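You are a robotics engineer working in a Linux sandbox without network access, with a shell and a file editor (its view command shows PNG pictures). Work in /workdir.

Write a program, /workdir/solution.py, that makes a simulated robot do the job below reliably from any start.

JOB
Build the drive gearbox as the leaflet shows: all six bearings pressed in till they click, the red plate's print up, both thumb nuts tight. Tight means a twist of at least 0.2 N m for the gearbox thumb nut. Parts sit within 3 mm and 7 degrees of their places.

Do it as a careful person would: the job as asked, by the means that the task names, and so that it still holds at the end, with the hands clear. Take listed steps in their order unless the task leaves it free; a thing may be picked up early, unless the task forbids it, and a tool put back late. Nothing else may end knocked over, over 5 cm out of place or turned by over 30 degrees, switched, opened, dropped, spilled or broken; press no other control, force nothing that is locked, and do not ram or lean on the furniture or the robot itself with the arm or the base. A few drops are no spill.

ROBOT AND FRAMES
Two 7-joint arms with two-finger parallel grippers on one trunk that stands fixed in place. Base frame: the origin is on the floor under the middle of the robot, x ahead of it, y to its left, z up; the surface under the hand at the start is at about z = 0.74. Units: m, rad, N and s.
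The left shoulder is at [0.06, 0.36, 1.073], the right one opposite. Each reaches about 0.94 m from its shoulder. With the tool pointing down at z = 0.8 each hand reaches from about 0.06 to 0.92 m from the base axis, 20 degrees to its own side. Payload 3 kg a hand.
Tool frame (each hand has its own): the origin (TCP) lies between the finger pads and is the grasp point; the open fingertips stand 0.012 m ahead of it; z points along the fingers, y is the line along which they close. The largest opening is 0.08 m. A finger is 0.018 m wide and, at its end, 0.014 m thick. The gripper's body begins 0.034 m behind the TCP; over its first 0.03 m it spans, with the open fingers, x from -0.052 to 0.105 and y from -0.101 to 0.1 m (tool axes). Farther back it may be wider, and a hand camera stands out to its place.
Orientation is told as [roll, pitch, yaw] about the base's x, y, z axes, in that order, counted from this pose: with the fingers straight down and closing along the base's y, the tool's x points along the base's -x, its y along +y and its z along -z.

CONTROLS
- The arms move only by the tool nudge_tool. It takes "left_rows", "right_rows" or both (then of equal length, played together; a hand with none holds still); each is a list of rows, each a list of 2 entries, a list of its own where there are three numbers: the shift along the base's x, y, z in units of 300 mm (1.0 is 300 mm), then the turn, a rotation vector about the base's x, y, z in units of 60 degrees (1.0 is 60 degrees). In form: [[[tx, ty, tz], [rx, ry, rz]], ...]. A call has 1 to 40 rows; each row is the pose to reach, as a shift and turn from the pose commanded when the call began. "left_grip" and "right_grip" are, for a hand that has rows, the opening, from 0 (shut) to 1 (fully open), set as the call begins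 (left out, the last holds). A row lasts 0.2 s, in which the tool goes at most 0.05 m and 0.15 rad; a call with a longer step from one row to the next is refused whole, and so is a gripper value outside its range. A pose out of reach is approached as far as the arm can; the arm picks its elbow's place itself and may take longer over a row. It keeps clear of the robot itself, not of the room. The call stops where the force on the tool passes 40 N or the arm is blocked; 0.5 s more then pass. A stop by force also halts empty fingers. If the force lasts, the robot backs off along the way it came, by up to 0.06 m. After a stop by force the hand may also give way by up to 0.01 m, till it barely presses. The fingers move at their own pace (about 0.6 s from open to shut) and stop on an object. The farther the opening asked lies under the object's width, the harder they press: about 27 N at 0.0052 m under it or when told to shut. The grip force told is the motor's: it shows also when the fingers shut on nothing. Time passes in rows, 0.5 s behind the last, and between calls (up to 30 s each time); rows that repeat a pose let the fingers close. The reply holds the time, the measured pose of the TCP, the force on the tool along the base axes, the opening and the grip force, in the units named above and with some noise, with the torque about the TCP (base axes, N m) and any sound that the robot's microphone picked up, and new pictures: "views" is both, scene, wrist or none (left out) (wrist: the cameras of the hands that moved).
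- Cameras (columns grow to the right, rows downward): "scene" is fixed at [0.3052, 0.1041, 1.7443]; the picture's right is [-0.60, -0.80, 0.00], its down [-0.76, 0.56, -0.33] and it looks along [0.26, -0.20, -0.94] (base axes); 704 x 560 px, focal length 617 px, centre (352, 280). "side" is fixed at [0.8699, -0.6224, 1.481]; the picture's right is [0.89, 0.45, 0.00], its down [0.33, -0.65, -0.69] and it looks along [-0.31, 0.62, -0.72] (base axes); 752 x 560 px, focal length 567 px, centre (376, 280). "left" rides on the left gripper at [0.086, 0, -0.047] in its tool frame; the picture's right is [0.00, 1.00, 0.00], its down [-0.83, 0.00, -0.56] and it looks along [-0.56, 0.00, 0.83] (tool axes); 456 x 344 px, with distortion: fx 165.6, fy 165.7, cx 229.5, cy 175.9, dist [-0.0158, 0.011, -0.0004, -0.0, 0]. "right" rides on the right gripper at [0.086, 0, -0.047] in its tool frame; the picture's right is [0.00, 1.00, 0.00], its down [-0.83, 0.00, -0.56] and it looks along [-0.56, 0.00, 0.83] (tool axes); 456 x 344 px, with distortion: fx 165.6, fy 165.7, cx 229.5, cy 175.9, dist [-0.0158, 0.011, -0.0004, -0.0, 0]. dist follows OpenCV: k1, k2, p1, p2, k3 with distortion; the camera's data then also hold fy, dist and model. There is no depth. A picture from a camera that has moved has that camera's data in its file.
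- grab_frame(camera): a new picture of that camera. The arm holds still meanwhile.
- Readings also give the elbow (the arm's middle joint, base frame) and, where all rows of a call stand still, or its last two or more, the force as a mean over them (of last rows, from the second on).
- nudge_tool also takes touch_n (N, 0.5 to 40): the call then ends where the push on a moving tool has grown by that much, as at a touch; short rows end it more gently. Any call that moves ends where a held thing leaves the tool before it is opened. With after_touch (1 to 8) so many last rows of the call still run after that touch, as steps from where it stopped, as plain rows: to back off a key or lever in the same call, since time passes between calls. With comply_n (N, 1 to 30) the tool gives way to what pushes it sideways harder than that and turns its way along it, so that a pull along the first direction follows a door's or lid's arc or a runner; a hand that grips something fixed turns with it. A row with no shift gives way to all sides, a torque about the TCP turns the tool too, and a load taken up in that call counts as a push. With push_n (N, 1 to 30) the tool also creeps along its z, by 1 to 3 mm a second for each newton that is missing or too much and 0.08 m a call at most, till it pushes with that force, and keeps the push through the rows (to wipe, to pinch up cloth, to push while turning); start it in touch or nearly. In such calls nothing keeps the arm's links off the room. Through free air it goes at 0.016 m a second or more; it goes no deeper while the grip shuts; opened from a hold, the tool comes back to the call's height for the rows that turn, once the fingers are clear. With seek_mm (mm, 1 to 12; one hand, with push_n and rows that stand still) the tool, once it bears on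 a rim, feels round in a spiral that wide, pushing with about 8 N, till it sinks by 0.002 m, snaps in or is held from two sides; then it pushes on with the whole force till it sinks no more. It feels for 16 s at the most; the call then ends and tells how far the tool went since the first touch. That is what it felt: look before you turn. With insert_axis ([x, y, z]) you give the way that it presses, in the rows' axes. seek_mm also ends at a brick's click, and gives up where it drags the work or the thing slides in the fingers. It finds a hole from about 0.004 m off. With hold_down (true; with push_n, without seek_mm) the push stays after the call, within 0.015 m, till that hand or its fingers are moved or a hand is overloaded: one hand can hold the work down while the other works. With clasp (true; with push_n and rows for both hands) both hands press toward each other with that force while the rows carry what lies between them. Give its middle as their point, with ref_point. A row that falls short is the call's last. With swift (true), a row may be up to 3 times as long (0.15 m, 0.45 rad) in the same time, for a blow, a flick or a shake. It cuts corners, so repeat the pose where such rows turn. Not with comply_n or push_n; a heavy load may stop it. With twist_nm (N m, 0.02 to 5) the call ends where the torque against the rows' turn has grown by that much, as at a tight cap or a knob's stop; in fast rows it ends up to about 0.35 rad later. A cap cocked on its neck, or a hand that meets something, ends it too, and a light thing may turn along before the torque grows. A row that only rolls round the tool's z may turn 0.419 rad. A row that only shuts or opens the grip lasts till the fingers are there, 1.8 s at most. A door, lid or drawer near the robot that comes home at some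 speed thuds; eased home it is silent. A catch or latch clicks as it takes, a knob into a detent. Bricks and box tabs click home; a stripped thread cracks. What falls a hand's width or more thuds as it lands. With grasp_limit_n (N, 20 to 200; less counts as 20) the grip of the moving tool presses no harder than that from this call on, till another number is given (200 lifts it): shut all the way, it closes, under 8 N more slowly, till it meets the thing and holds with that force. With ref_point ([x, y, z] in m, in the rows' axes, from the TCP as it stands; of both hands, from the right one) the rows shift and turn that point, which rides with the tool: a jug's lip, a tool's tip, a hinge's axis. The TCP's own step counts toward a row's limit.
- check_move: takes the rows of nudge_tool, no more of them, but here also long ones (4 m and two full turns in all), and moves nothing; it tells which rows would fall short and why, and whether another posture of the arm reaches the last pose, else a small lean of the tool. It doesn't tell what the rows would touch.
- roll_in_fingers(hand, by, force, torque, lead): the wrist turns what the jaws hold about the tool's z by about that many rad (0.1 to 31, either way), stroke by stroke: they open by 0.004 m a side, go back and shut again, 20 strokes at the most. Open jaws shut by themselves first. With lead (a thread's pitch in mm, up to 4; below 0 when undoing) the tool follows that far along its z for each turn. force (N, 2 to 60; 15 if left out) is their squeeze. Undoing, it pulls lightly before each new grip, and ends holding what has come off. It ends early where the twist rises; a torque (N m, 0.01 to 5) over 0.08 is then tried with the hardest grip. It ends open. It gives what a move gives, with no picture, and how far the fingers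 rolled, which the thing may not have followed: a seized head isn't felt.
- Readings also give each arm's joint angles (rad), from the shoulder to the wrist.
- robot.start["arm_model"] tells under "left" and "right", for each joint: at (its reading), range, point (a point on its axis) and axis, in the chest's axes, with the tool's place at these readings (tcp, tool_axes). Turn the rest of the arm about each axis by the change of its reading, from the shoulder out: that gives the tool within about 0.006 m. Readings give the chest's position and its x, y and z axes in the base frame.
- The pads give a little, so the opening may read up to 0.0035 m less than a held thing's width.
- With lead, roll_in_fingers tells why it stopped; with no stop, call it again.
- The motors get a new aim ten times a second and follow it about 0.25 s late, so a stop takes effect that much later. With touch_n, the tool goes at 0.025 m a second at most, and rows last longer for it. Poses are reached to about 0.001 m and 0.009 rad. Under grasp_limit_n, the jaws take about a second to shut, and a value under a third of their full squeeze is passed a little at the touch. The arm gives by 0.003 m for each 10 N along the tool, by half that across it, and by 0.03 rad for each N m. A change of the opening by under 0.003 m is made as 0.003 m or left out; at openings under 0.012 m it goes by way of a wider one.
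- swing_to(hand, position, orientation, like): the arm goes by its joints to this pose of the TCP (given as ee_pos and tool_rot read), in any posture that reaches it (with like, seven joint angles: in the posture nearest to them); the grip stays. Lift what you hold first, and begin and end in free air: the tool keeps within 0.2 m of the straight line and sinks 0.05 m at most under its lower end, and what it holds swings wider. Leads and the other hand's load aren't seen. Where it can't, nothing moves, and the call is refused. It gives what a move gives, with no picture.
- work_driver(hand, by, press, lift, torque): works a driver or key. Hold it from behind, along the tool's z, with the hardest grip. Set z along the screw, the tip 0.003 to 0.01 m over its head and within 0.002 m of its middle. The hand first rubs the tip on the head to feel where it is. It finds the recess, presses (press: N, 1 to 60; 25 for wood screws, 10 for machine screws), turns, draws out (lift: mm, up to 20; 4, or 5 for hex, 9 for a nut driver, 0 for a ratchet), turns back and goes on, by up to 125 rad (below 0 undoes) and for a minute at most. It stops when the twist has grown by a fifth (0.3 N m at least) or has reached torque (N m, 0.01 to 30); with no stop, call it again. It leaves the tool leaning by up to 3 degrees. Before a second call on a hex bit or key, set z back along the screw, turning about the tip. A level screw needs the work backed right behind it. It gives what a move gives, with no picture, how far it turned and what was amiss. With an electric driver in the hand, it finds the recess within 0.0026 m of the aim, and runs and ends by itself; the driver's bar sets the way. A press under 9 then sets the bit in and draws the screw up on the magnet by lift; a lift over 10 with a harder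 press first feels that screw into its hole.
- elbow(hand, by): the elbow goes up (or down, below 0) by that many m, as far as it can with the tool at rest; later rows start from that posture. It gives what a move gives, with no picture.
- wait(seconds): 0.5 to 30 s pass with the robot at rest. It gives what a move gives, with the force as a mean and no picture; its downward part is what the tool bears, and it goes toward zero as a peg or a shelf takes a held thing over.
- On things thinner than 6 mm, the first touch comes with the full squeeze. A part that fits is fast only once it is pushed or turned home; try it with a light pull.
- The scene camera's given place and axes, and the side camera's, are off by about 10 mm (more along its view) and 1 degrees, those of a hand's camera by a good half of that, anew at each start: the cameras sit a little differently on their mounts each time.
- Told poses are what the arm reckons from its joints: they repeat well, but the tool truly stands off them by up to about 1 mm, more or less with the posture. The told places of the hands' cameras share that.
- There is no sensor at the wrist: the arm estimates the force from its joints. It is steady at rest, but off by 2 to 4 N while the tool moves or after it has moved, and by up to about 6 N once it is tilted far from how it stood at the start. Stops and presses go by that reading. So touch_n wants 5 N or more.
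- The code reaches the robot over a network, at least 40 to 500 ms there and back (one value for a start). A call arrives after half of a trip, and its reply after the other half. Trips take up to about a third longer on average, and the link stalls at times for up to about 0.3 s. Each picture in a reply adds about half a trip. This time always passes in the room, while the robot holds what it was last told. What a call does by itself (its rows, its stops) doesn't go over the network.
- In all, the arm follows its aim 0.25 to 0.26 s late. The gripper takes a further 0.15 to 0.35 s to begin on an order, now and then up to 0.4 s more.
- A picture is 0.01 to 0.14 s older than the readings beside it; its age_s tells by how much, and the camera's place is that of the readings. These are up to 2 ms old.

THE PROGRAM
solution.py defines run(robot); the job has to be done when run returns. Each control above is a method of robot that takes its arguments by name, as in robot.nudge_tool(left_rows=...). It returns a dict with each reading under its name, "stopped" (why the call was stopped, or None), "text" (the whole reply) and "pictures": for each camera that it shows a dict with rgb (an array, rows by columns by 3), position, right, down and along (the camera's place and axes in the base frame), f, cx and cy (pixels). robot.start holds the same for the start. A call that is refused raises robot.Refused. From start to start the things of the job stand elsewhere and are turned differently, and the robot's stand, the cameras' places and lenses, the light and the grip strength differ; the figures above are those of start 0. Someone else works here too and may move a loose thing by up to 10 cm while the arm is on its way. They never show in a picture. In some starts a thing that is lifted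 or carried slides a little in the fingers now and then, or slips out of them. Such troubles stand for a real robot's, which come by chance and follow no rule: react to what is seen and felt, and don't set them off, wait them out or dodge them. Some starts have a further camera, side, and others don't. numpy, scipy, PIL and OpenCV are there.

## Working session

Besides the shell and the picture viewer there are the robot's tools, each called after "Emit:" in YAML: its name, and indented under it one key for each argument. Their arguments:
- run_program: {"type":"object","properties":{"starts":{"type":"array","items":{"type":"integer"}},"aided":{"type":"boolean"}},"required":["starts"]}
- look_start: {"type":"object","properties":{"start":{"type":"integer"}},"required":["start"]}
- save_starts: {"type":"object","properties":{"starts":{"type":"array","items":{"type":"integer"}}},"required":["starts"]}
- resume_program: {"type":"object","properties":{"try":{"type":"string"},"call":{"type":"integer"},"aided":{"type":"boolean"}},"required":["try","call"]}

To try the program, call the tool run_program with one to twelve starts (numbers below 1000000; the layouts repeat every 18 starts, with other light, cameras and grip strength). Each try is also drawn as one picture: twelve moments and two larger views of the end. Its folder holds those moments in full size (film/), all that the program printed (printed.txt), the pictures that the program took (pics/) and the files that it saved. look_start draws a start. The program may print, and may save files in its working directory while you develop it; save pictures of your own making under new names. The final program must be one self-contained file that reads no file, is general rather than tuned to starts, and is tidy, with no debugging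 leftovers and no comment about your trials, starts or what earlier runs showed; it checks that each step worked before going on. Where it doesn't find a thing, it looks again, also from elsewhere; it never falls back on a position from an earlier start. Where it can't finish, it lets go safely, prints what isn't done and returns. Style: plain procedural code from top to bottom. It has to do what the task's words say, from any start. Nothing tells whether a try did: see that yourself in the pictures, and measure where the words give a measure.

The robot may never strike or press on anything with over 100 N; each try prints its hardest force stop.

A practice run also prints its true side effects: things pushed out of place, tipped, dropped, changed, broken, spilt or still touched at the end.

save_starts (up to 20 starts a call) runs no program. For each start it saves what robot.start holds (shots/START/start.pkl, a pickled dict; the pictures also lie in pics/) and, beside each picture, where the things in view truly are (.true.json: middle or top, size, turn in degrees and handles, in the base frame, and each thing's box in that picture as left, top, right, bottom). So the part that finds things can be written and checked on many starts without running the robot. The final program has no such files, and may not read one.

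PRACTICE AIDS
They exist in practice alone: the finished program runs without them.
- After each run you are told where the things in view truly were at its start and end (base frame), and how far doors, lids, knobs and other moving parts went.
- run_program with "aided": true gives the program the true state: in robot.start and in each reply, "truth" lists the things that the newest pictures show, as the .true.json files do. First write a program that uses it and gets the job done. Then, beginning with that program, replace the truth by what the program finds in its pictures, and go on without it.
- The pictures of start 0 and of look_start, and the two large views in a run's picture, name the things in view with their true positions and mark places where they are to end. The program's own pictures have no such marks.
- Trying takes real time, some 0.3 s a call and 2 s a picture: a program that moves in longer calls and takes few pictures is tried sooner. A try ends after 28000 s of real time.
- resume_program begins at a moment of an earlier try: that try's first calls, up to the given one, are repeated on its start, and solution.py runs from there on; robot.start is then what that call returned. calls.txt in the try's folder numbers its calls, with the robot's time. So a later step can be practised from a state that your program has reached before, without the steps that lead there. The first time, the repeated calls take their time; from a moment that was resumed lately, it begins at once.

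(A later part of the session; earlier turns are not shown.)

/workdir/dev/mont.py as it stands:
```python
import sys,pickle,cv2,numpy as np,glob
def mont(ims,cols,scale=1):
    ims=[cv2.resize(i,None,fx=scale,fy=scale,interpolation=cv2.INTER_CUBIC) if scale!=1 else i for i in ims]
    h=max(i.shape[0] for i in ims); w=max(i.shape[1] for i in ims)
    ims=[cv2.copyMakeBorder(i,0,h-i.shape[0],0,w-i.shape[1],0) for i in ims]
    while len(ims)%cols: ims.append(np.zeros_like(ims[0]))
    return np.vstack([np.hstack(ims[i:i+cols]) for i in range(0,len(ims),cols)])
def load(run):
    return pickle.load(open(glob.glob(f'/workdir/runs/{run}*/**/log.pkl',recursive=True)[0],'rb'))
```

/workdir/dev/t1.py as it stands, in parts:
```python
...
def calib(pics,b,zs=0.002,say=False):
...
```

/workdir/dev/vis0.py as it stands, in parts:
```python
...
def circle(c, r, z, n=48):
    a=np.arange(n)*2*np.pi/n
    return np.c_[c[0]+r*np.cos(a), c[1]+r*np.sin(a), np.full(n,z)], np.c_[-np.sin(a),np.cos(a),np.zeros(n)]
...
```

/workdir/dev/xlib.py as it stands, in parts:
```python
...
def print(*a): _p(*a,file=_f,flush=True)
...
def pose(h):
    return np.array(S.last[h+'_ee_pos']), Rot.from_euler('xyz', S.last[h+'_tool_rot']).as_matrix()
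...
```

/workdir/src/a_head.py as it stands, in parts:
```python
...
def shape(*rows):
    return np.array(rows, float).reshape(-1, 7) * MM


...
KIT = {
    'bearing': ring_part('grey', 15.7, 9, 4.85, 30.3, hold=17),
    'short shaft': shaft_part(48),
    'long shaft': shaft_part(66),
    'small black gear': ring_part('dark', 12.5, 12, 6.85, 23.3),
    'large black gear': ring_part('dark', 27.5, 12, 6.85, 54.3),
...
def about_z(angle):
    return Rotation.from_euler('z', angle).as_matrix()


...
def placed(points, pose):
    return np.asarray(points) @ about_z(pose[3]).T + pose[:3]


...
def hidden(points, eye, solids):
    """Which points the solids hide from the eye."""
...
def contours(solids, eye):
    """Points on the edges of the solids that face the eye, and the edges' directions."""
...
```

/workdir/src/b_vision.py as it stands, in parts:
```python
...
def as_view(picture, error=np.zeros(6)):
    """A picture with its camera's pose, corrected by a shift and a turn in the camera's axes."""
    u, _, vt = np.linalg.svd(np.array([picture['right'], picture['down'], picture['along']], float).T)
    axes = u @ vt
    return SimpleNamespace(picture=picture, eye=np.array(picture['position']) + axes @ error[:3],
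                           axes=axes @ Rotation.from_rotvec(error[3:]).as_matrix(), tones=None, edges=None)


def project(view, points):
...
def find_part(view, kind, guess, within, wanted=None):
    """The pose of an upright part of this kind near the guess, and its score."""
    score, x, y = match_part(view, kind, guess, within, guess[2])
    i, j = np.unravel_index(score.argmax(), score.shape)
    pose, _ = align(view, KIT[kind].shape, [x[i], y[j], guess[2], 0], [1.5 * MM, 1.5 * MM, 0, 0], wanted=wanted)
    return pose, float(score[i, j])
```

```bash
cd /workdir; cat src/a_head.py; cat src/b_vision.py; cat dev/t1.py
```

```text
"""Builds the drive gearbox of the leaflet with two arms, the scene camera and the hand cameras."""
from types import SimpleNamespace

import cv2
import numpy as np
from scipy.optimize import least_squares
from scipy.spatial.transform import Rotation

MM = 0.001
TABLE = 0.74


# ---------------------------------------------------------------- the kit
# A shape is an array of upright rounded boxes, one a row: x, y, half length and half width of
# the straight sides, corner radius, bottom, top. A row without height is a line on a face.

def disc(radius, bottom, top=None, x=0.0, y=0.0):
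    return [x, y, 0, 0, radius, bottom, bottom if top is None else top]


def shape(*rows):
    return np.array(rows, float).reshape(-1, 7) * MM


def ring_part(colour, radius, height, bore, width, hold=16.5):
    return SimpleNamespace(colour=colour, radius=radius * MM, height=height * MM, bore=bore * MM,
                           width=width * MM, hold=hold * MM,
                           shape=shape(disc(radius, 0, height), disc(bore, height)))


def shaft_part(height):
    return SimpleNamespace(colour='grey', radius=7.3 * MM, height=height * MM, bore=0.0,
                           width=12.7 * MM, hold=34 * MM,
                           shape=shape(disc(4.75, 0, 10.5), disc(6.8, 10.5, 36), disc(4.75, 36, height)))


# width: between the fingers; hold: height of the TCP over the part's foot when it is gripped
KIT = {
    'bearing': ring_part('grey', 15.7, 9, 4.85, 30.3, hold=17),
    'short shaft': shaft_part(48),
    'long shaft': shaft_part(66),
    'small black gear': ring_part('dark', 12.5, 12, 6.85, 23.3),
    'large black gear': ring_part('dark', 27.5, 12, 6.85, 54.3),
    'small bronze gear': ring_part('bronze', 15, 12, 6.85, 28.6),
    'large bronze gear': ring_part('bronze', 25, 12, 6.85, 49.2),
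    'spacer': ring_part('light', 10.5, 13.5, 6.85, 19.6),
    'standoff': ring_part('blue', 7.8, 29, 3.15, 15.0, hold=28),
    'nut': ring_part('green', 12.6, 13, 3.15, 24.4, hold=17.5),
}
KIT['bearing'].shape = shape(disc(14.25, 0, 7), disc(15.7, 7, 9), disc(11.7, 9), disc(9.2, 9), disc(4.85, 9))

# The frames of the base and of the plate lie in the middle hole, with x toward OUT.
SPOTS = {'IN': (-40.5, 0), 'MID': (0, 0), 'OUT': (40.5, 0), 'IN stud': (-75.8, -14), 'OUT stud': (82.2, 14)}
HOLES, STUDS = ('IN', 'MID', 'OUT'), ('IN stud', 'OUT stud')
KIT['base'] = SimpleNamespace(
    colour='dark', height=14.3 * MM, print=shape([-40.5, -27, 4, 2.5, 0, 0, 0], [40.5, -27, 7, 2.5, 0, 0, 0]),
    shape=shape([3.2, 0, 91, 30, 6, 5.3, 14.3], *[disc(14.35, 14.3, None, *SPOTS[s]) for s in HOLES],
                *[disc(2.5, 14.3, 63, *SPOTS[s]) for s in STUDS]))
KIT['plate'] = SimpleNamespace(
    colour='red', height=6 * MM, width=16.8 * MM, hold=13.9 * MM, print=shape([0, -21, 30, 2.5, 0, 0, 0]),
    shape=shape([3.2, 0, 88, 23, 6, 0, 6], *[disc(14.3, 6, None, *SPOTS[s]) for s in HOLES],
                *[disc(3, 6, None, *SPOTS[s]) for s in STUDS]))


# ---------------------------------------------------------------- geometry
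# A pose is x, y, z of the foot, and yaw.

def about_z(angle):
    return Rotation.from_euler('z', angle).as_matrix()


def wrapped(angle):
    return (angle + np.pi) % (2 * np.pi) - np.pi


def placed(points, pose):
    return np.asarray(points) @ about_z(pose[3]).T + pose[:3]


def outside(row, x, y):
    """How far x, y lie outside the footprint of one row of a shape."""
    return np.hypot(np.maximum(abs(x - row[0]) - row[2], 0), np.maximum(abs(y - row[1]) - row[3], 0)) - row[4]


def rim(row):
    """Points round the footprint of one row of a shape, and their outward normals."""
    x, y, half_x, half_y, radius = row[:5]
    count = 4 * int(np.clip(radius / MM, 3, 12))
    angle = (np.arange(count) + 0.5) * 2 * np.pi / count
    normals = np.c_[np.cos(angle), np.sin(angle)]
    points = np.sign(normals) * [half_x, half_y] + radius * normals
    for normal in np.array([[1, 0], [-1, 0], [0, 1], [0, -1]]):
        along = abs(normal[::-1]) * [half_x, half_y]
        side = np.linspace(-along, along, int(along.sum() / MM)) + normal * [half_x + radius, half_y + radius]
        points, normals = np.vstack([points, side]), np.vstack([normals, np.tile(normal, (len(side), 1))])
    return points + [x, y], normals


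def hidden(points, eye, solids):
    """Which points the solids hide from the eye."""
    result = np.zeros(len(points), bool)
    for row in solids[solids[:, 6] > solids[:, 5]]:
        low = np.maximum(points[:, 2] + 0.5 * MM, row[5])
        heights = np.linspace(low, row[6], 4 + int((row[6] - row[5]) / (2 * MM)))
        share = (heights - points[:, 2]) / (eye[2] - points[:, 2])
        x, y = (points[:, k] + share * (eye[k] - points[:, k]) for k in (0, 1))
        result |= (low < row[6]) & (outside(row, x, y) < -0.5 * MM).any(axis=0)
    return result


def contours(solids, eye):
    """Points on the edges of the solids that face the eye, and the edges' directions."""
    points, tangents = [], []
    for row in solids:
        xy, normals = rim(row)
        along = np.c_[-normals[:, 1], normals[:, 0], np.zeros(len(xy))]
        points.append(np.c_[xy, np.full(len(xy), row[6])])
        tangents.append(along)
        if row[6] == row[5]:
            continue
        facing = np.sum((eye[:2] - xy) * normals, axis=1) > 0
        points.append(np.c_[xy, np.full(len(xy), row[5])][facing][::2])
        tangents.append(along[facing][::2])
        toward = eye[:2] - row[:2]
        if row[2] == 0 and np.hypot(*toward) > 2 * row[4]:
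            heights = np.arange(row[5] + MM, row[6], 1.5 * MM)
            for side in (-1, 1):
                angle = np.arctan2(toward[1], toward[0]) + side * np.arccos(row[4] / np.hypot(*toward))
                foot = row[:2] + row[4] * np.array([np.cos(angle), np.sin(angle)])
                points.append(np.c_[np.tile(foot, (len(heights), 1)), heights])
                tangents.append(np.tile([0, 0, 1.0], (len(heights), 1)))
    return np.vstack(points), np.vstack(tangents)


# ---------------------------------------------------------------- seeing

def as_view(picture, error=np.zeros(6)):
    """A picture with its camera's pose, corrected by a shift and a turn in the camera's axes."""
    u, _, vt = np.linalg.svd(np.array([picture['right'], picture['down'], picture['along']], float).T)
    axes = u @ vt
    return SimpleNamespace(picture=picture, eye=np.array(picture['position']) + axes @ error[:3],
                           axes=axes @ Rotation.from_rotvec(error[3:]).as_matrix(), tones=None, edges=None)


def project(view, points):
    picture = view.picture
    local = (np.asarray(points) - view.eye) @ view.axes
    depth = np.maximum(local[..., 2], MM)
    x, y = local[..., 0] / depth, local[..., 1] / depth
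    k1, k2, p1, p2, k3 = picture.get('dist', (0, 0, 0, 0, 0))
    r2 = np.minimum(x * x + y * y, 4)
    radial = 1 + r2 * (k1 + r2 * (k2 + r2 * k3))
    x, y = (x * radial + 2 * p1 * x * y + p2 * (r2 + 2 * x * x),
            y * radial + 2 * p2 * x * y + p1 * (r2 + 2 * y * y))
    return np.stack([picture['f'] * x + picture['cx'], picture.get('fy', picture['f']) * y + picture['cy']], -1)


def in_picture(view, pixels, margin=2):
    rows, columns = view.picture['rgb'].shape[:2]
    return np.all((pixels >= margin) & (pixels <= [columns - 1 - margin, rows - 1 - margin]), axis=-1)


def sample(image, pixels, method=cv2.INTER_LINEAR):
    return cv2.remap(image, pixels.astype(np.float32), None, method, borderMode=cv2.BORDER_REPLICATE)


def ramp(value, start, end):
    return np.clip((value - start) / (end - start), 0, 1)


def tones(view):
    """Log brightness, blueness and greenness of each pixel, less those of the table's wood."""
    if view.tones is None:
        log = np.log(cv2.GaussianBlur(view.picture['rgb'].astype(np.float32), (0, 0), 0.7) + 8)
        red, green, blue = log[..., 0], log[..., 1], log[..., 2]
        image = np.dstack([log.mean(axis=2), blue - red, green - (red + blue) / 2])
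        some = image[::3, ::3].reshape(-1, 3)
        wood = np.array([0, -0.62, 0.1])
        for spread in (0.3, 0.15, 0.1):
            near = np.hypot(some[:, 1] - wood[1], 3 * (some[:, 2] - wood[2])) < spread
            wood = np.median(some[near], axis=0) if near.any() else wood
        view.tones = (image - wood).astype(np.float32)
    return view.tones


def top_view(view, middle, half, z, step):
    """The level plane at height z round `middle`, as maps of each colour; rows run along x."""
    x, y = (middle[k] + step * np.arange(-round(half[k] / step), round(half[k] / step) + 1) for k in (0, 1))
    pixels = project(view, np.stack(np.broadcast_arrays(x[:, None], y[None, :], z), -1))
    seen = in_picture(view, pixels)
    bright, blue, green = np.moveaxis(sample(tones(view), pixels), 2, 0)
    wood = seen & (abs(blue) < 0.1) & (abs(green) < 0.05)
    bright = bright - (np.median(bright[wood]) if wood.mean() > 0.1 else 0)
    maps = {'green': ramp(green, 0.15, 0.3) * ramp(blue, 0, 0.2),
            'red': ramp(green, -0.16, -0.28) * ramp(blue, -0.05, -0.2),
            'bronze': ramp(blue, -0.18, -0.38) * ramp(green, 0.02, 0.08)}
    maps['blue'] = ramp(blue, 0.58, 0.8) * (1 - maps['green'])
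    coloured = np.max(list(maps.values()), axis=0)
    maps['grey'] = ramp(blue, 0.08, 0.3) * (1 - coloured)
    maps['dark'] = np.maximum(maps['grey'] * ramp(bright, -0.1, -0.35), ramp(bright, -0.7, -1.0) * (1 - coloured))
    maps['light'] = maps['grey'] * ramp(bright, -0.6, -0.3)
    maps['thing'] = np.max([coloured, maps['grey'], maps['dark']], axis=0)
    maps = {name: (image * seen).astype(np.float32) for name, image in maps.items()}
    return dict(maps, bright=bright.astype(np.float32), seen=seen, x=x, y=y)


def mean_over(image, mask):
    return cv2.filter2D(image, -1, (mask / mask.sum()).astype(np.float32), borderType=cv2.BORDER_REPLICATE)


def match_part(view, kind, middle, half, foot, step=MM):
    """How well an upright part of this kind fits at each place within `half` of `middle`."""
    part = KIT[kind]
    top = foot + part.height
    circles = []
    for row in part.shape[part.shape[:, 6] > part.shape[:, 5]]:
        for z in np.linspace(row[5], row[6], 8):
            scale = (view.eye[2] - top) / (view.eye[2] - foot - z)
            circles.append([*((np.array(middle[:2]) - view.eye[:2]) * (scale - 1)), row[4] * scale])
    circles = np.array(circles)
    margin = int((np.abs(circles[:, :2]).max() + part.radius + 6 * MM) / step) + 1
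    x, y = np.mgrid[-margin:margin + 1, -margin:margin + 1] * step
    radius = np.hypot(x, y)
    off_body = np.min([np.hypot(x - c[0], y - c[1]) - c[2] for c in circles], axis=0)
    maps = top_view(view, middle, [half + margin * step] * 2, top, step)
    if 'shaft' in kind:
        shoulder = circles[15]
        off_shoulder = np.hypot(x - shoulder[0], y - shoulder[1]) - shoulder[2]
        off_journal = np.min([np.hypot(x - c[0], y - c[1]) - c[2] for c in circles[16:]], axis=0)
        around = (off_body > 1.5 * MM) & (np.minimum(off_shoulder, off_journal) < 5 * MM)
        score = (0.6 * mean_over(maps['grey'], radius < 4 * MM)
                 + 0.4 * mean_over(maps['grey'], (off_shoulder < 0) & (off_journal > 0))
                 - mean_over(maps['thing'], around))
    else:
        face = (radius > part.bore + 0.5 * MM) & (radius < part.radius - MM)
        score = (mean_over(maps[part.colour], face)
                 - mean_over(maps['thing'], (off_body > 2 * MM) & (off_body < 5 * MM)))
        score -= 0.3 * (1 - mean_over(maps[part.colour], face & (radius > part.radius - 3 * MM)))
        if part.colour in ('grey', 'dark'):
            rings = (abs(radius - 7 * MM) < MM) | (abs(radius - 13.7 * MM) < MM)
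            seal = mean_over(maps['bright'], rings) - mean_over(maps['bright'], abs(radius - 10.4 * MM) < MM)
            score *= ramp(seal, -0.05, 0.15) if kind == 'bearing' else 1
    inner = slice(margin, -margin)
    return score[inner, inner], maps['x'][inner], maps['y'][inner]


def edges(view):
    """Edge strength across each of eight directions, as eight pictures one under the other."""
    if view.edges is None:
        rgb = cv2.GaussianBlur(view.picture['rgb'].astype(np.float32), (0, 0), 0.6) + 8
        colour = cv2.GaussianBlur(rgb, (0, 0), 1.5)
        colour /= np.linalg.norm(colour, axis=2, keepdims=True)
        level = cv2.GaussianBlur(np.linalg.norm(rgb, axis=2), (0, 0), 6)[..., None]
        slopes = []
        for dx, dy in ((1, 0), (0, 1)):
            slope = cv2.Sobel(rgb, -1, dx, dy, scale=1 / 8) / level
            slopes.append(3 * slope - 2 * colour * np.sum(slope * colour, axis=2, keepdims=True))
        xx, xy, yy = (np.sum(slopes[i] * slopes[j], axis=2) for i, j in ((0, 0), (0, 1), (1, 1)))
        layers = []
        for angle in np.arange(8) * np.pi / 8:
            c, s = float(np.cos(angle)), float(np.sin(angle))
            strength = np.sqrt(np.maximum(c * c * xx + 2 * c * s * xy + s * s * yy, 0))
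            layers.append(strength / (strength + 0.12))
        view.edges = np.vstack(layers)
    return view.edges


def align(view, solids, pose, spread, others=shape(), wanted=None):
    """Moves the pose by up to `spread` till the edges of the solids lie on those of the picture.

    `others` are solids in the same frame that only hide; `wanted` picks among pixels. Returns
    the pose and how much stronger the edges are on the contours than just beside them.
    """
    pose, spread = np.array(pose, float), np.array(spread, float)
    rows = view.picture['rgb'].shape[0]
    free = np.flatnonzero(spread)
    for coarse in (True, False):
        eye = (view.eye - pose[:3]) @ about_z(pose[3])
        points, tangents = contours(solids, eye)
        pixels = project(view, placed(points, pose))
        keep = in_picture(view, pixels, 6) & ~hidden(points, eye, np.vstack([solids, others]))
        keep &= wanted(pixels) if wanted else True
        if keep.sum() < 12:
            return pose, 0.0
        points, tangents, pixels = points[keep], tangents[keep], pixels[keep]
        along = project(view, placed(points + 1e-4 * tangents, pose)) - pixels
        across = np.arctan2(along[:, 0], -along[:, 1])
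        layer = np.c_[np.zeros(len(points)), np.round(across * 8 / np.pi) % 8 * rows]
        rates = np.array([(project(view, placed(points, pose + 1e-5 * np.eye(4)[k])) - pixels) / 1e-5 for k in free])
        pixel_step = 1 / np.percentile(np.linalg.norm(rates, axis=2), 90, axis=1)
        move = np.zeros(len(free))
        for step, counts in ([(1.0, np.minimum(np.ceil(spread[free] / pixel_step), 14))] if coarse else
                             [(size, [2] * len(free)) for size in (0.6, 0.25, 0.1)]):
            ranges = [np.arange(-n, n + 1) * step * size for n, size in zip(counts, pixel_step)]
            tries = move + np.stack(np.meshgrid(*ranges), -1).reshape(-1, len(free))
            where = np.clip(pixels + np.tensordot(tries, rates, 1), 0, [1e4, rows - 1]) + layer
            move = tries[sample(edges(view), where, cv2.INTER_LINEAR if coarse else cv2.INTER_CUBIC).mean(axis=1).argmax()]
        pose[free] += move
    offsets = np.array([0, -3, 3])[:, None, None] * np.c_[np.cos(across), np.sin(across)]
    on, *beside = sample(edges(view), pixels + np.tensordot(move, rates, 1) + offsets + layer).mean(axis=1)
    return pose, float(on - np.mean(beside))


def find_part(view, kind, guess, within, wanted=None):
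    """The pose of an upright part of this kind near the guess, and its score."""
    score, x, y = match_part(view, kind, guess, within, guess[2])
    i, j = np.unravel_index(score.argmax(), score.shape)
    pose, _ = align(view, KIT[kind].shape, [x[i], y[j], guess[2], 0], [1.5 * MM, 1.5 * MM, 0, 0], wanted=wanted)
    return pose, float(score[i, j])

import sys,time; sys.path.insert(0,'/workdir/dev')
from mont import *
exec(open('src/a_head.py').read()+open('src/b_vision.py').read())
np.set_printoptions(precision=2,suppress=True,linewidth=160)
SIG=np.r_[0.006,0.006,0.012,0.012,0.012,0.012]
def calib(pics,b,zs=0.002,say=False):
    x=np.r_[np.zeros(6),b,0.749]; obs=[]
    for rnd in range(2):
      for i,p in enumerate(pics):
        v=as_view(p,x[:6]); q,s=find_part(v,'bearing',x[6:]-[0,0,0.009],0.025 if not obs else 0.012)
        o=(p,project(v,q[:3]+[0,0,0.009]))
        if rnd: obs[i]=o
        else: obs.append(o)
        res=lambda x:np.r_[np.concatenate([project(as_view(p,x[:6]),x[6:])-u for p,u in obs])/0.15,x[:6]/SIG,(x[8]-0.749)/zs]
        if not rnd or i==len(pics)-1: x=least_squares(res,x,x_scale=0.01).x
        if say: print(rnd,i,round(s,2),q[:2]*1000)
    return x,res(x)[:-7]*0.15
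if __name__=='__main__':
  out={}
  for s in (9,19,22,30):
    L=load('013_start%d'%s)
    for h in ('left','right'):
        C=[l for l in L if l['cam']==h and l['tag']=='cal']; t=time.time()
        x,r=calib([l['pic'] for l in C],C[0]['at']); out[s,h]=x
        print(s,h,x[:6]*1000,(x[6:]-np.r_[C[0]['at'],0.749])*1000,'res',np.abs(r).max().round(2),r.std().round(2),round(time.time()-t,1))
  pickle.dump(out,open('dev/cal013.pkl','wb'))
```

```bash
cd /workdir; cat dev/mont.py dev/truth.py; cat dev/e11.py; cat dev/xlib.py; ls shots/0 shots/0/pics; cat shots/0/pics/*scene*.true.json | head -c 2500
```

```text
import sys,pickle,cv2,numpy as np,glob
def mont(ims,cols,scale=1):
    ims=[cv2.resize(i,None,fx=scale,fy=scale,interpolation=cv2.INTER_CUBIC) if scale!=1 else i for i in ims]
    h=max(i.shape[0] for i in ims); w=max(i.shape[1] for i in ims)
    ims=[cv2.copyMakeBorder(i,0,h-i.shape[0],0,w-i.shape[1],0) for i in ims]
    while len(ims)%cols: ims.append(np.zeros_like(ims[0]))
    return np.vstack([np.hstack(ims[i:i+cols]) for i in range(0,len(ims),cols)])
def load(run):
    return pickle.load(open(glob.glob(f'/workdir/runs/{run}*/**/log.pkl',recursive=True)[0],'rb'))
import json,glob,pickle,numpy as np
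def truth(s):
    out=[]
    for f in sorted(glob.glob(f'/workdir/shots/{s}/pics/*.true.json')):
        d=json.load(open(f)); d=d if isinstance(d,list) else d.get('things',d)
        for t in d:
            p=t['centre']
            if not any(o['name']==t['name'] and np.allclose(o['p'],p,atol=2e-3) for o in out): out.append({**t,'p':p})
    return out
def shot(h,tag,p,yaw=0,R=None,**info):
    r=go(h,p,yaw,R=R,say=False,v=0.05,w=0.15,hold=1,views='wrist')
    S.log.append(dict(tag=tag,cam=h,pic=dict(r['pictures'][h]),read={k:v for k,v in S.last.items() if k not in('truth','arm_model')},truth=r.get('truth'),**info))
    if 'out of reach' in r['text']: S.aim[h]=pose(h); print(short(r,h))
def run(robot):
    begin(robot); T=list(robot.start['truth'])
    PARK={'left':[0.30,0.50,1.0],'right':[0.30,-0.50,1.0]}
    for h in PARK: go(h,PARK[h],0,say=False,v=0.05)
    for c in robot.start['pictures']:
        if c in('scene','side'):
            r=robot.grab_frame(camera=c); S.log.append(dict(tag='survey',cam=c,pic=dict(r['pictures'][c]),truth=r.get('truth')))
            if c=='scene': T=r['truth']
    for h,sg in (('left',1),('right',-1)):
        d=lambda t,sg=sg:np.hypot(t['centre'][0]-.06,t['centre'][1]-sg*.36)
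        b=np.array(min([t for t in T if 'bearing' in t['name']],key=d)['centre'][:2])
        for dx,dy,z,y in ((0,0,.92,0),(0,0,.83,0),(0,0,.83,-1.3*sg),(0,0,.83,-2.6*sg),(0,.07,.83,0),(0,-.07,.83,0),(.04,0,.83,0.8*sg)):
            shot(h,'cal',[b[0]+dx,b[1]+dy,z],y,at=b)
        shot(h,'cal',[b[0]-.02,b[1],.85],R=Rot.from_euler('y',-.3).as_matrix(),at=b)
        todo=[t for t in T if d(t)<d(t,-sg) and 'bearing' not in t['name']]
        while todo:
            t=min(todo,key=lambda t:np.linalg.norm(t['centre'][:2]-pose(h)[0][:2])); todo.remove(t)
            c=np.array(t['centre'][:2]); sh=np.array([.06,sg*.36]); c=sh+(c-sh)*min(1,0.78/d(t))
            shot(h,t['name'],[*c,0.86 if 'long' in t['name'] else 0.835],at=t['centre'])
        go(h,d=[0,0,0.08],say=False); go(h,PARK[h],0,say=False,v=0.05)
    pickle.dump(S.log, open('log.pkl','wb'))
import numpy as np, cv2, pickle, time
from scipy.spatial.transform import Rotation as Rot
np.set_printoptions(precision=4,suppress=True,linewidth=200)
_f=open('out.txt','w')
_p=print
def print(*a): _p(*a,file=_f,flush=True)
R0 = np.diag([-1., 1., -1.])
class S: robot=None; last=None; log=[]; aim={}
CAL={'right':np.array([-0.54,4.49,6.61,-4.24,0.58,-11.2])/1000,'left':np.array([3.54,-2.06,17.61,4.49,8.36,-0.55])/1000}
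def note(r):
    S.last = {**(S.last or {}), **{k:v for k,v in r.items() if k!='pictures'}}
    return r
def pose(h):
    return np.array(S.last[h+'_ee_pos']), Rot.from_euler('xyz', S.last[h+'_tool_rot']).as_matrix()
def Rz(a): return Rot.from_euler('z', a).as_matrix()
def short(r,h):
    extra=[l[:230] for l in r['text'].split('\n') if not l.startswith(('left_','right_','chest','time:','left joints','right joints','stops so far'))]
    return f"p={np.round(np.array(r[h+'_ee_pos'])*1000,1)} yaw={r[h+'_tool_rot'][2]} F={r[h+'_contact_force']} Tz={r[h+'_wrist_torque'][2]} w={r[h+'_grip_width']*1000:.1f} g={r[h+'_gripper_force']} {extra or ''}"
def go(h, p=None, yaw=None, R=None, grip=None, v=0.04, w=0.13, hold=0, say=True, d=None, n=None, **kw):
    p0,Rc=S.aim[h]
    if p is None: p=p0+(d if d is not None else 0)
    p=np.array(p,float)
    if R is None: R = Rz(yaw) if yaw is not None else Rc
    dd=p-p0; rv=Rot.from_matrix(R@Rc.T).as_rotvec()
    n = n or max(1, int(np.ceil(max(np.linalg.norm(dd)/v, np.linalg.norm(rv)/w)-1e-6)))
    rows=[[list(dd*(i+1)/n/0.3), list(rv*(i+1)/n/(np.pi/3))] for i in range(n)]
    a = {h+'_rows': rows+[rows[-1]]*hold}
    if grip is not None: a[h+'_grip']=grip/0.08
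    r = note(S.robot.nudge_tool(**a, **kw))
    S.aim[h]=pose(h) if r['stopped'] or 'push_n' in kw else (p,R)
    if say or r['stopped']: print(h[0],np.round(p*1000,1),kw or '','->',short(r,h))
    return r
def fine(h,p,yaw=None,tol=0.0003):
    p=np.array(p,float); go(h,p,yaw,say=False,v=0.02,hold=1)
    for i in range(3):
        e=p-pose(h)[0]
        if np.linalg.norm(e[:2])<tol: break
        go(h,d=e*0.8,say=False)
    print('fine',i,np.round((pose(h)[0]-p)*1000,1))
def snap(cam, tag):
    r = note(S.robot.grab_frame(camera=cam))
    S.log.append(dict(tag=tag, cam=cam, pic=dict(r['pictures'][cam]), read=dict(S.last)))
    pickle.dump(S.log, open('log.pkl','wb'))
    return r['pictures'][cam]
def begin(robot):
    S.robot=robot; S.last=None; S.log=[]; note(robot.start)
    S.aim={h:pose(h) for h in ('left','right')}
def base_model(p,cal,x,y,yaw,z=0.754,holes=True):
    L2,W2,r,d,th,ox=0.096,0.0356,0.0144,0.0403,0.009,0.0023
    c=Rot.from_euler('z',-yaw).apply(camera(p,cal)[0]-[x,y,0])
    l=[circle((k*d,0),r,z,32) for k in(-1,0,1) if holes]
    for s in (-1,1):
        zz=z-th*(s*c[1]>0.035); l.append(line((ox-L2+.008,s*W2,zz),(ox+L2-.008,s*W2,zz),30))
        zz=z-th*(s*c[0]>0.095); l.append(line((ox+s*L2,-W2+.008,zz),(ox+s*L2,W2-.008,zz),12))
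    return place(join(l),x,y,yaw)
def see_base(h,B,tag='base',holes=True):
    p=snap(h,tag); B2,e,o=fit(B,lambda y:[(p,*base_model(p,CAL[h],*y,holes=holes),CAL[h])],(4,2,1.5,1.5)); print('base',np.round(B2*1000,2),round(e,2)); return B2
def see_ring(h,c,z,tag='ring'):
    p=snap(h,tag); c,s=ring_find(p,c,z,CAL[h]); c,r,pts,e=ring_points(p,c,z,CAL[h],0.0104); print('ring',np.round(c*1000,2),round(r*1000,2),round(e*1000,2),round(s,2)); return c
def onbase(B,x,y=0): return B[:2]+Rz(B[2])[:2,:2]@[x,y]

def see_disc(h,c,z,r=0.0045,tag='shaft'):
    p=snap(h,tag); res=0.00025; half=0.012
    im=ortho(p,c,half,z,res,CAL[h]).astype(np.float32)+1
    g=im[...,2]/im[...,0]*np.sqrt(im.mean(2))
    k=np.hypot(*np.meshgrid(*[np.arange(-24,25)*res]*2)); t=(k<r)/(k<r).sum()-((k>r)&(k<0.006))/((k>r)&(k<0.006)).sum()
    s=cv2.filter2D(g,-1,t.astype(np.float32))[32:-32,32:-32]; i,j=np.unravel_index(s.argmax(),s.shape)
    c2=np.array([c[0]-half+(j+32)*res,c[1]+half-(i+32)*res]); print('disc',np.round(c2*1000,2)); return c2
def hexagon(c,a,z,af=0.013,n=5):
    R=af/np.sqrt(3); v=[(c[0]+R*np.cos(a+k*np.pi/3),c[1]+R*np.sin(a+k*np.pi/3),z) for k in range(7)]
    return join([line(np.array(v[k])*.9+np.array(v[k+1])*.1,np.array(v[k])*.1+np.array(v[k+1])*.9,n) for k in range(6)])
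def see_hex(h,c,a,z,r,tag='hex'):
    p=snap(h,tag); x,e,o=fit([*c,a],lambda x:[(p,*join([hexagon(x[:2],x[2],z)]),CAL[h])],(2.5,1.5,1.5)); print('hex',np.round(x[:2]*1000,2),np.degrees(x[2]-a),round(e,2)); return x[:2]
def plate_model(p,cal,x,y,yaw,z):
    L2,W2,r,d,ox,th=0.09375,0.0289,0.0143,0.04054,0.0032,0.006
    c=Rot.from_euler('z',-yaw).apply(camera(p,cal)[0]-[x,y,0])
    l=[circle((k*d,0),r,z,32) for k in(-1,0,1)]+[circle((-0.0758,-0.0139),0.003,z,16),circle((0.0823,0.014),0.003,z,16)]
    for s in (-1,1):
        zz=z-th*(s*c[1]>0.028); l.append(line((ox-L2+.008,s*W2,zz),(ox+L2-.008,s*W2,zz),30))
        zz=z-th*(s*c[0]>0.093); l.append(line((ox+s*L2,-W2+.008,zz),(ox+s*L2,W2-.008,zz),12))
    return place(join(l),x,y,yaw)
def see_plate(h,B,z,tag='plate'):
    p=snap(h,tag); B2,e,o=fit(B,lambda y:[(p,*plate_model(p,CAL[h],*y,z),CAL[h])],(5,3,2,1.5,1.5)); print('plate',np.round(B2*1000,2),round(e,2)); return B2
shots/0:
pics
start.pkl

shots/0/pics:
000_left.json
000_left.png
000_left.true.json
000_right.json
000_right.png
000_right.true.json
000_scene.json
000_scene.png
000_scene.true.json
000_side.json
000_side.png
000_side.true.json
{"time_s": 0.0, "things": [{"name": "gearbox base", "centre": [0.534, -0.107, 0.771], "size": [0.194, 0.072, 0.063], "yaw": 175.0, "tilt": 0, "foot_top_z": [0.74, 0.803], "box": [324, 255, 419, 370]}, {"name": "front plate", "centre": [0.76, -0.086, 0.757], "size": [0.188, 0.058, 0.006], "yaw": -90.0, "tilt": 0, "foot_top_z": [0.754, 0.76], "box": [231, 177, 337, 257]}, {"name": "short gear shaft", "centre": [0.616, -0.03, 0.764], "size": [0.015, 0.013, 0.048], "yaw": 147.0, "tilt": 0, "foot_top_z": [0.74, 0.788], "box": [300, 288, 309, 303]}, {"name": "short gear shaft", "centre": [0.555, 0.093, 0.764], "size": [0.015, 0.013, 0.048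], "yaw": -4.0, "tilt": 0, "foot_top_z": [0.74, 0.788], "box": [258, 362, 267, 374]}, {"name": "long gear shaft", "centre": [0.671, 0.146, 0.78], "size": [0.015, 0.013, 0.066], "yaw": -103.0, "tilt": 0, "foot_top_z": [0.747, 0.813], "box": [185, 318, 200, 334]}, {"name": "small black gear", "centre": [0.627, -0.364, 0.746], "size": [0.025, 0.025, 0.012], "yaw": -166.0, "tilt": 0, "foot_top_z": [0.74, 0.752], "box": [447, 183, 464, 200]}, {"name": "large black gear", "centre": [0.491, -0.346, 0.746], "size": [0.055, 0.055, 0.012], "yaw": -131.0, "tilt": 0, "foot_top_z": [0.74, 0.752], "box": [480, 237, 515, 271]}, {"name": "small bronze gear", "centre": [0.611, 0.062, 0.746], "size": [0.03, 0.03, 0.012], "yaw": 18.0, "tilt": 0, "foot_top_z": [0.74, 0.752], "box": [250, 322, 271, 343]}, {"name": "large bronze gear", "centre": [0.456, -0.231, 0.746], "size": [0.05, 0.05, 0.012], "yaw": 8.0, "tilt": 0, "foot_top_z": [0.74, 0.752], "box": [442, 291, 474, 323]}, {"name": "white spacer", "centre": [0.715, -0.355, 0.747], "size": [0.021, 0.021, 0.014], "yaw": 74.0, "tilt": 0, "foot_top_z": [0.74, 0.753], "box": [415, 152, 428, 166]}, {"name": "white spacer", "centre": [0.567, -0.322, 0.747], "size": [0.021, 0.021, 0.014], "yaw": -93.0, "tilt": 0, "foot_top_z": [0.74, 0.753], "box": [452, 221, 465, 235]}, {"name": "blue standoff", "centre": [0.574, 0.003, 0.755], "size": [0.016, 0.016, 0.029], "yaw": -43.0, "tilt": 0, "foot_top_z": [0.74, 0.769], "box": [297, 321, 308, 335]}, {"name": "blue standoff", "centre": [0.572, -0.237, 0.755], "size": [0.016, 0.016, 0.029], "yaw": -131.0, "tilt": 0, "foot_top_z": [0.74, 0.769], "box": [413, 243, 424, 258]}, {"name": "gearbox bearing", "centre": [0.764, 0.218, 0.745], "size": [0.032, 0.032, 0.009], "yaw": 150.0, "tilt": 0, "foot_top_z": [0.74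, 0.749], "box": [123, 304, 141, 319]}, {"name": "gearbo
```

View /workdir/start0/pics/000_scene.png

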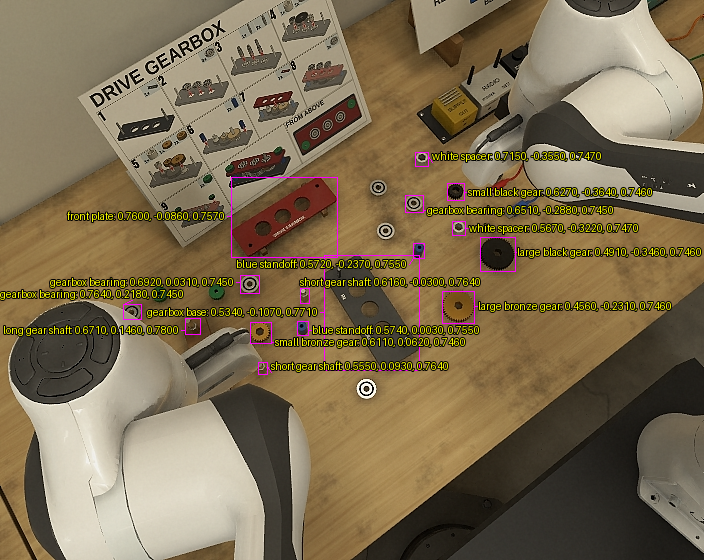

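```bash
cd /workdir; cat > dev/t2.py <<'EOF'
import sys,time; sys.path.insert(0,'/workdir/dev')
from mont import *
exec(open('src/a_head.py').read()+open('src/b_vision.py').read())
np.set_printoptions(precision=1,suppress=True,linewidth=160)
cal=pickle.load(open('dev/cal013.pkl','rb'))
N={'short gear shaft':'short shaft','long gear shaft':'long shaft','white spacer':'spacer','blue standoff':'standoff'}
def draw(v,solids,pose,others=shape(),sc=4,half=45,centre=None):
    eye=(v.eye-pose[:3])@about_z(pose[3]); pts,_=contours(solids,eye); pts=pts[~hidden(pts,eye,np.vstack([solids,others]))]
    px=project(v,placed(pts,pose)); c=np.round(px.mean(0) if centre is None else centre).astype(int)
    im=cv2.copyMakeBorder(v.picture['rgb'],300,300,300,300,0)[c[1]+300-half:c[1]+300+half,c[0]+300-half:c[0]+300+half]
    im=cv2.resize(im,None,fx=sc,fy=sc,interpolation=cv2.INTER_CUBIC)[...,::-1].copy()
    for p in (px-c+half+.5)*sc-.5: cv2.circle(im,(int(round(p[0])),int(round(p[1]))),0,(0,255,255),-1)
    return im
if __name__=='__main__':
  ims=[]
  for s in (9,19,22,30):
    L=load('013_start%d'%s)
    for l in L:
        k=N.get(l['tag'],l['tag'])
        if k not in KIT: continue
        v=as_view(l['pic'],cal[s,l['cam']][:6]); t=time.time()
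        foot=0.747 if k=='long shaft' else 0.74
        g=np.r_[l['at'][:2],foot]+[0.004,-0.003,0]
        q,sc=find_part(v,k,g,0.015)
        oth={kk:round(find_part(v,kk,np.r_[g[:2],0.747 if kk=='long shaft' else .74],0.015)[1],2) for kk in KIT if kk not in('base','plate',k)}
        b=max(oth,key=oth.get)
        print(s,l['cam'][0],k.ljust(18),(q[:2]-l['at'][:2])*1000,round(sc,2),'|',b,oth[b])
        if 'shaft' in k or k=='standoff': ims.append(draw(v,KIT[k].shape,q,half=35))
  cv2.imwrite('v/t2.png',mont(ims,5))
EOF
python dev/t2.py
```

```text
9 l short shaft        [-0.1 -1.1] 0.57 | long shaft 0.14
9 l small black gear   [-0.8 -0.5] 0.99 | long shaft 0.44
9 l small bronze gear  [ 0.1 -0.6] 1.0 | large bronze gear 0.2
9 l short shaft        [ 0.2 -0.1] 0.64 | long shaft 0.16
9 l standoff           [-10.4 -16.6] -0.3 | long shaft 0.25
9 l long shaft         [-0.1 -0.5] 0.66 | short shaft 0.48
9 r spacer             [ 0.8 -0.6] 1.0 | long shaft 0.75
9 r standoff           [ 1.1 -0.6] 0.99 | short shaft 0.24
9 r spacer             [ 0.4 -0.6] 1.0 | short shaft 0.35
9 r large bronze gear  [0.6 0.1] 1.0 | long shaft 0.48
9 r large black gear   [ 0.8 -0.8] 1.0 | small black gear 0.46
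19 l small black gear   [-1.5  0.1] 0.98 | bearing 0.28
19 l small bronze gear  [-1.9 -1. ] 1.0 | large bronze gear 0.22
19 l short shaft        [-1.7 -0.9] 0.68 | spacer 0.27
19 l standoff           [-2.1 -1.3] 0.99 | long shaft 0.36
19 l short shaft        [-1.6 -1.3] 0.7 | spacer 0.21
19 l long shaft         [-1.3 -1.7] 0.59 | short shaft 0.53
19 l standoff           [-1.8 -1.4] 1.0 | long shaft 0.4
19 r large black gear   [-0.5 -1.4] 1.0 | short shaft 0.5
19 r large bronze gear  [ 0.1 -1.3] 1.0 | small bronze gear 0.39
19 r spacer             [-0.1 -2.5] 0.98 | bearing 0.27
19 r spacer             [-0.4 -1.6] 0.98 | long shaft 0.3
22 l small black gear   [-0.5  1.3] 0.99 | bearing 0.14
22 l short shaft        [0.3 1.1] 0.53 | long shaft 0.15
22 l short shaft        [-0.3  0.8] 0.57 | long shaft 0.13
22 l long shaft         [0.4 0.8] 0.53 | short shaft 0.44
22 l standoff           [-0.1  1.4] 0.98 | short shaft 0.26
22 l standoff           [0.2 0.6] 0.97 | spacer 0.3
22 r large black gear   [-1.9  0.4] 1.0 | small black gear 0.44
22 r small bronze gear  [-1.3  0.3] 1.0 | large bronze gear 0.2
22 r large bronze gear  [-1.3  0.8] 1.0 | small bronze gear 0.39
22 r spacer             [-2.1 -0.1] 1.0 | long shaft 0.32
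22 r spacer             [-2.5  0.4] 1.0 | short shaft 0.85
30 l short shaft        [2.5 0.6] 0.71 | long shaft 0.42
30 l standoff           [3.6 0.9] 0.99 | short shaft 0.21
30 l short shaft        [4.1 0.5] 0.82 | long shaft 0.26
30 l long shaft         [ 3.7 -0.1] 0.72 | short shaft 0.22
30 r small bronze gear  [-0.7  0.5] 1.0 | long shaft 0.24
30 r standoff           [-0.6  0.6] 0.98 | short shaft 0.22
30 r small black gear   [-1.5  1.2] 1.0 | bearing 0.09
30 r large bronze gear  [0.2 1.3] 1.0 | small bronze gear 0.41
30 r spacer             [-0.7  0.8] 1.0 | short shaft 0.3
30 r large black gear   [-0.7  0. ] 1.0 | small black gear 0.43
30 r spacer             [-0.7  1.1] 1.0 | long shaft 0.37
```

```bash
cd /workdir; cat > dev/t3.py <<'EOF'
import sys,time; sys.path.insert(0,'/workdir/dev')
from t1 import *
for s in (9,19,22,30):
    L=load('013_start%d'%s)
    for h in ('left','right'):
        C=[l for l in L if l['cam']==h and l['tag']=='cal']
        for zs in (0.005,0.0001):
            x,r=calib([l['pic'] for l in C],C[0]['at'],zs)
            print(s,h[0],x[:6]*1000,(x[6:]-np.r_[C[0]['at'],0.749])*1000,'res',np.abs(r).max().round(2),r.std().round(2))
print(C[0]['read'].keys())
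print({k:v for k,v in C[0]['pic'].items() if k!='rgb'})
print(C[1]['read']['right_ee_pos'],C[1]['read']['right_tool_rot'],C[1]['pic']['position'])
EOF
python dev/t3.py
```

```text
9 l [-0.25  2.49 -8.41 -3.67  4.06  4.51] [-0.33 -0.76 -0.08] res 0.23 0.11
9 l [-0.27  2.48 -8.45 -4.15  4.23  4.69] [-0.29 -0.75  0.01] res 0.24 0.11
9 r [-4.85 -0.21 14.08  4.43  4.04  5.19] [ 1.51 -0.37 -1.14] res 0.33 0.12
9 r [-4.76  0.37 13.2   3.89  3.26  5.44] [ 1.53 -0.39 -0.03] res 0.42 0.16
19 l [-1.13  0.78  3.82 -3.43  1.36 -0.3 ] [-1.19 -0.97 -0.56] res 0.26 0.12
19 l [-1.09  1.26  3.38 -2.34  0.89 -0.26] [-1.23 -1.01 -0.01] res 0.24 0.12
19 r [ 1.42  4.57 -1.45 10.04 -1.11 -2.53] [ 0.99 -1.83 -1.13] res 0.28 0.12
19 r [ 1.45  4.98 -2.39  8.61 -1.38 -3.13] [ 0.98 -1.82 -0.02] res 0.24 0.14
22 l [ 5.44  0.56  0.64 -4.72 -6.04 -2.29] [ 0.51  1.14 -1.22] res 0.19 0.1
22 l [ 5.54  1.24 -0.29 -4.95 -6.43 -2.17] [ 0.51  1.17 -0.03] res 0.27 0.12
22 r [-7.1   1.96  5.08 -9.6   5.75 -0.77] [-1.42 -0.08 -1.38] res 0.32 0.13
22 r [ -7.03   2.61   4.02 -10.57   5.25  -0.65] [-1.41 -0.06 -0.03] res 0.29 0.14
30 l [-0.01 -1.28 11.27 11.58 -2.33 -5.52] [1.72 0.46 1.41] res 0.27 0.14
30 l [ 0.07 -1.96 12.4  12.49 -2.81 -5.79] [1.72 0.48 0.04] res 0.3 0.15
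30 r [ 0.88  1.45 -4.34  0.41  5.21 -7.5 ] [ 0.3   0.79 -0.98] res 0.35 0.13
30 r [ 0.96  2.07 -5.06  0.61  4.92 -7.12] [ 0.29  0.82 -0.02] res 0.35 0.15
dict_keys(['stopped', 'text', 'time', 'left_ee_pos', 'left_tool_rot', 'left_contact_force', 'left_wrist_torque', 'left_grip_width', 'left_gripper_force', 'left_joint angles', 'left_elbow', 'right_ee_pos', 'right_tool_rot', 'right_contact_force', 'right_wrist_torque', 'right_grip_width', 'right_gripper_force', 'right_joint angles', 'right_elbow', 'chest position', 'chest axes', "left joints allow a turn about the tool's z of", "right joints allow a turn about the tool's z of"])
{'position': array([0.51, 0.19, 0.97]), 'right': array([ 0.,  1., -0.]), 'down': array([ 0.83, -0.  ,  0.56]), 'along': array([ 0.56, -0.  , -0.83]), 'f': 165.6, 'cx': 229.5, 'cy': 175.9, 'fy': 165.7, 'dist': array([-0.02,  0.01, -0.  , -0.  ,  0.  ]), 'model': 'radial', 'age_s': 0.082}
[0.5933, 0.1859, 0.8297] [0.0, 0.0, 0.0] [0.51 0.19 0.88]
```

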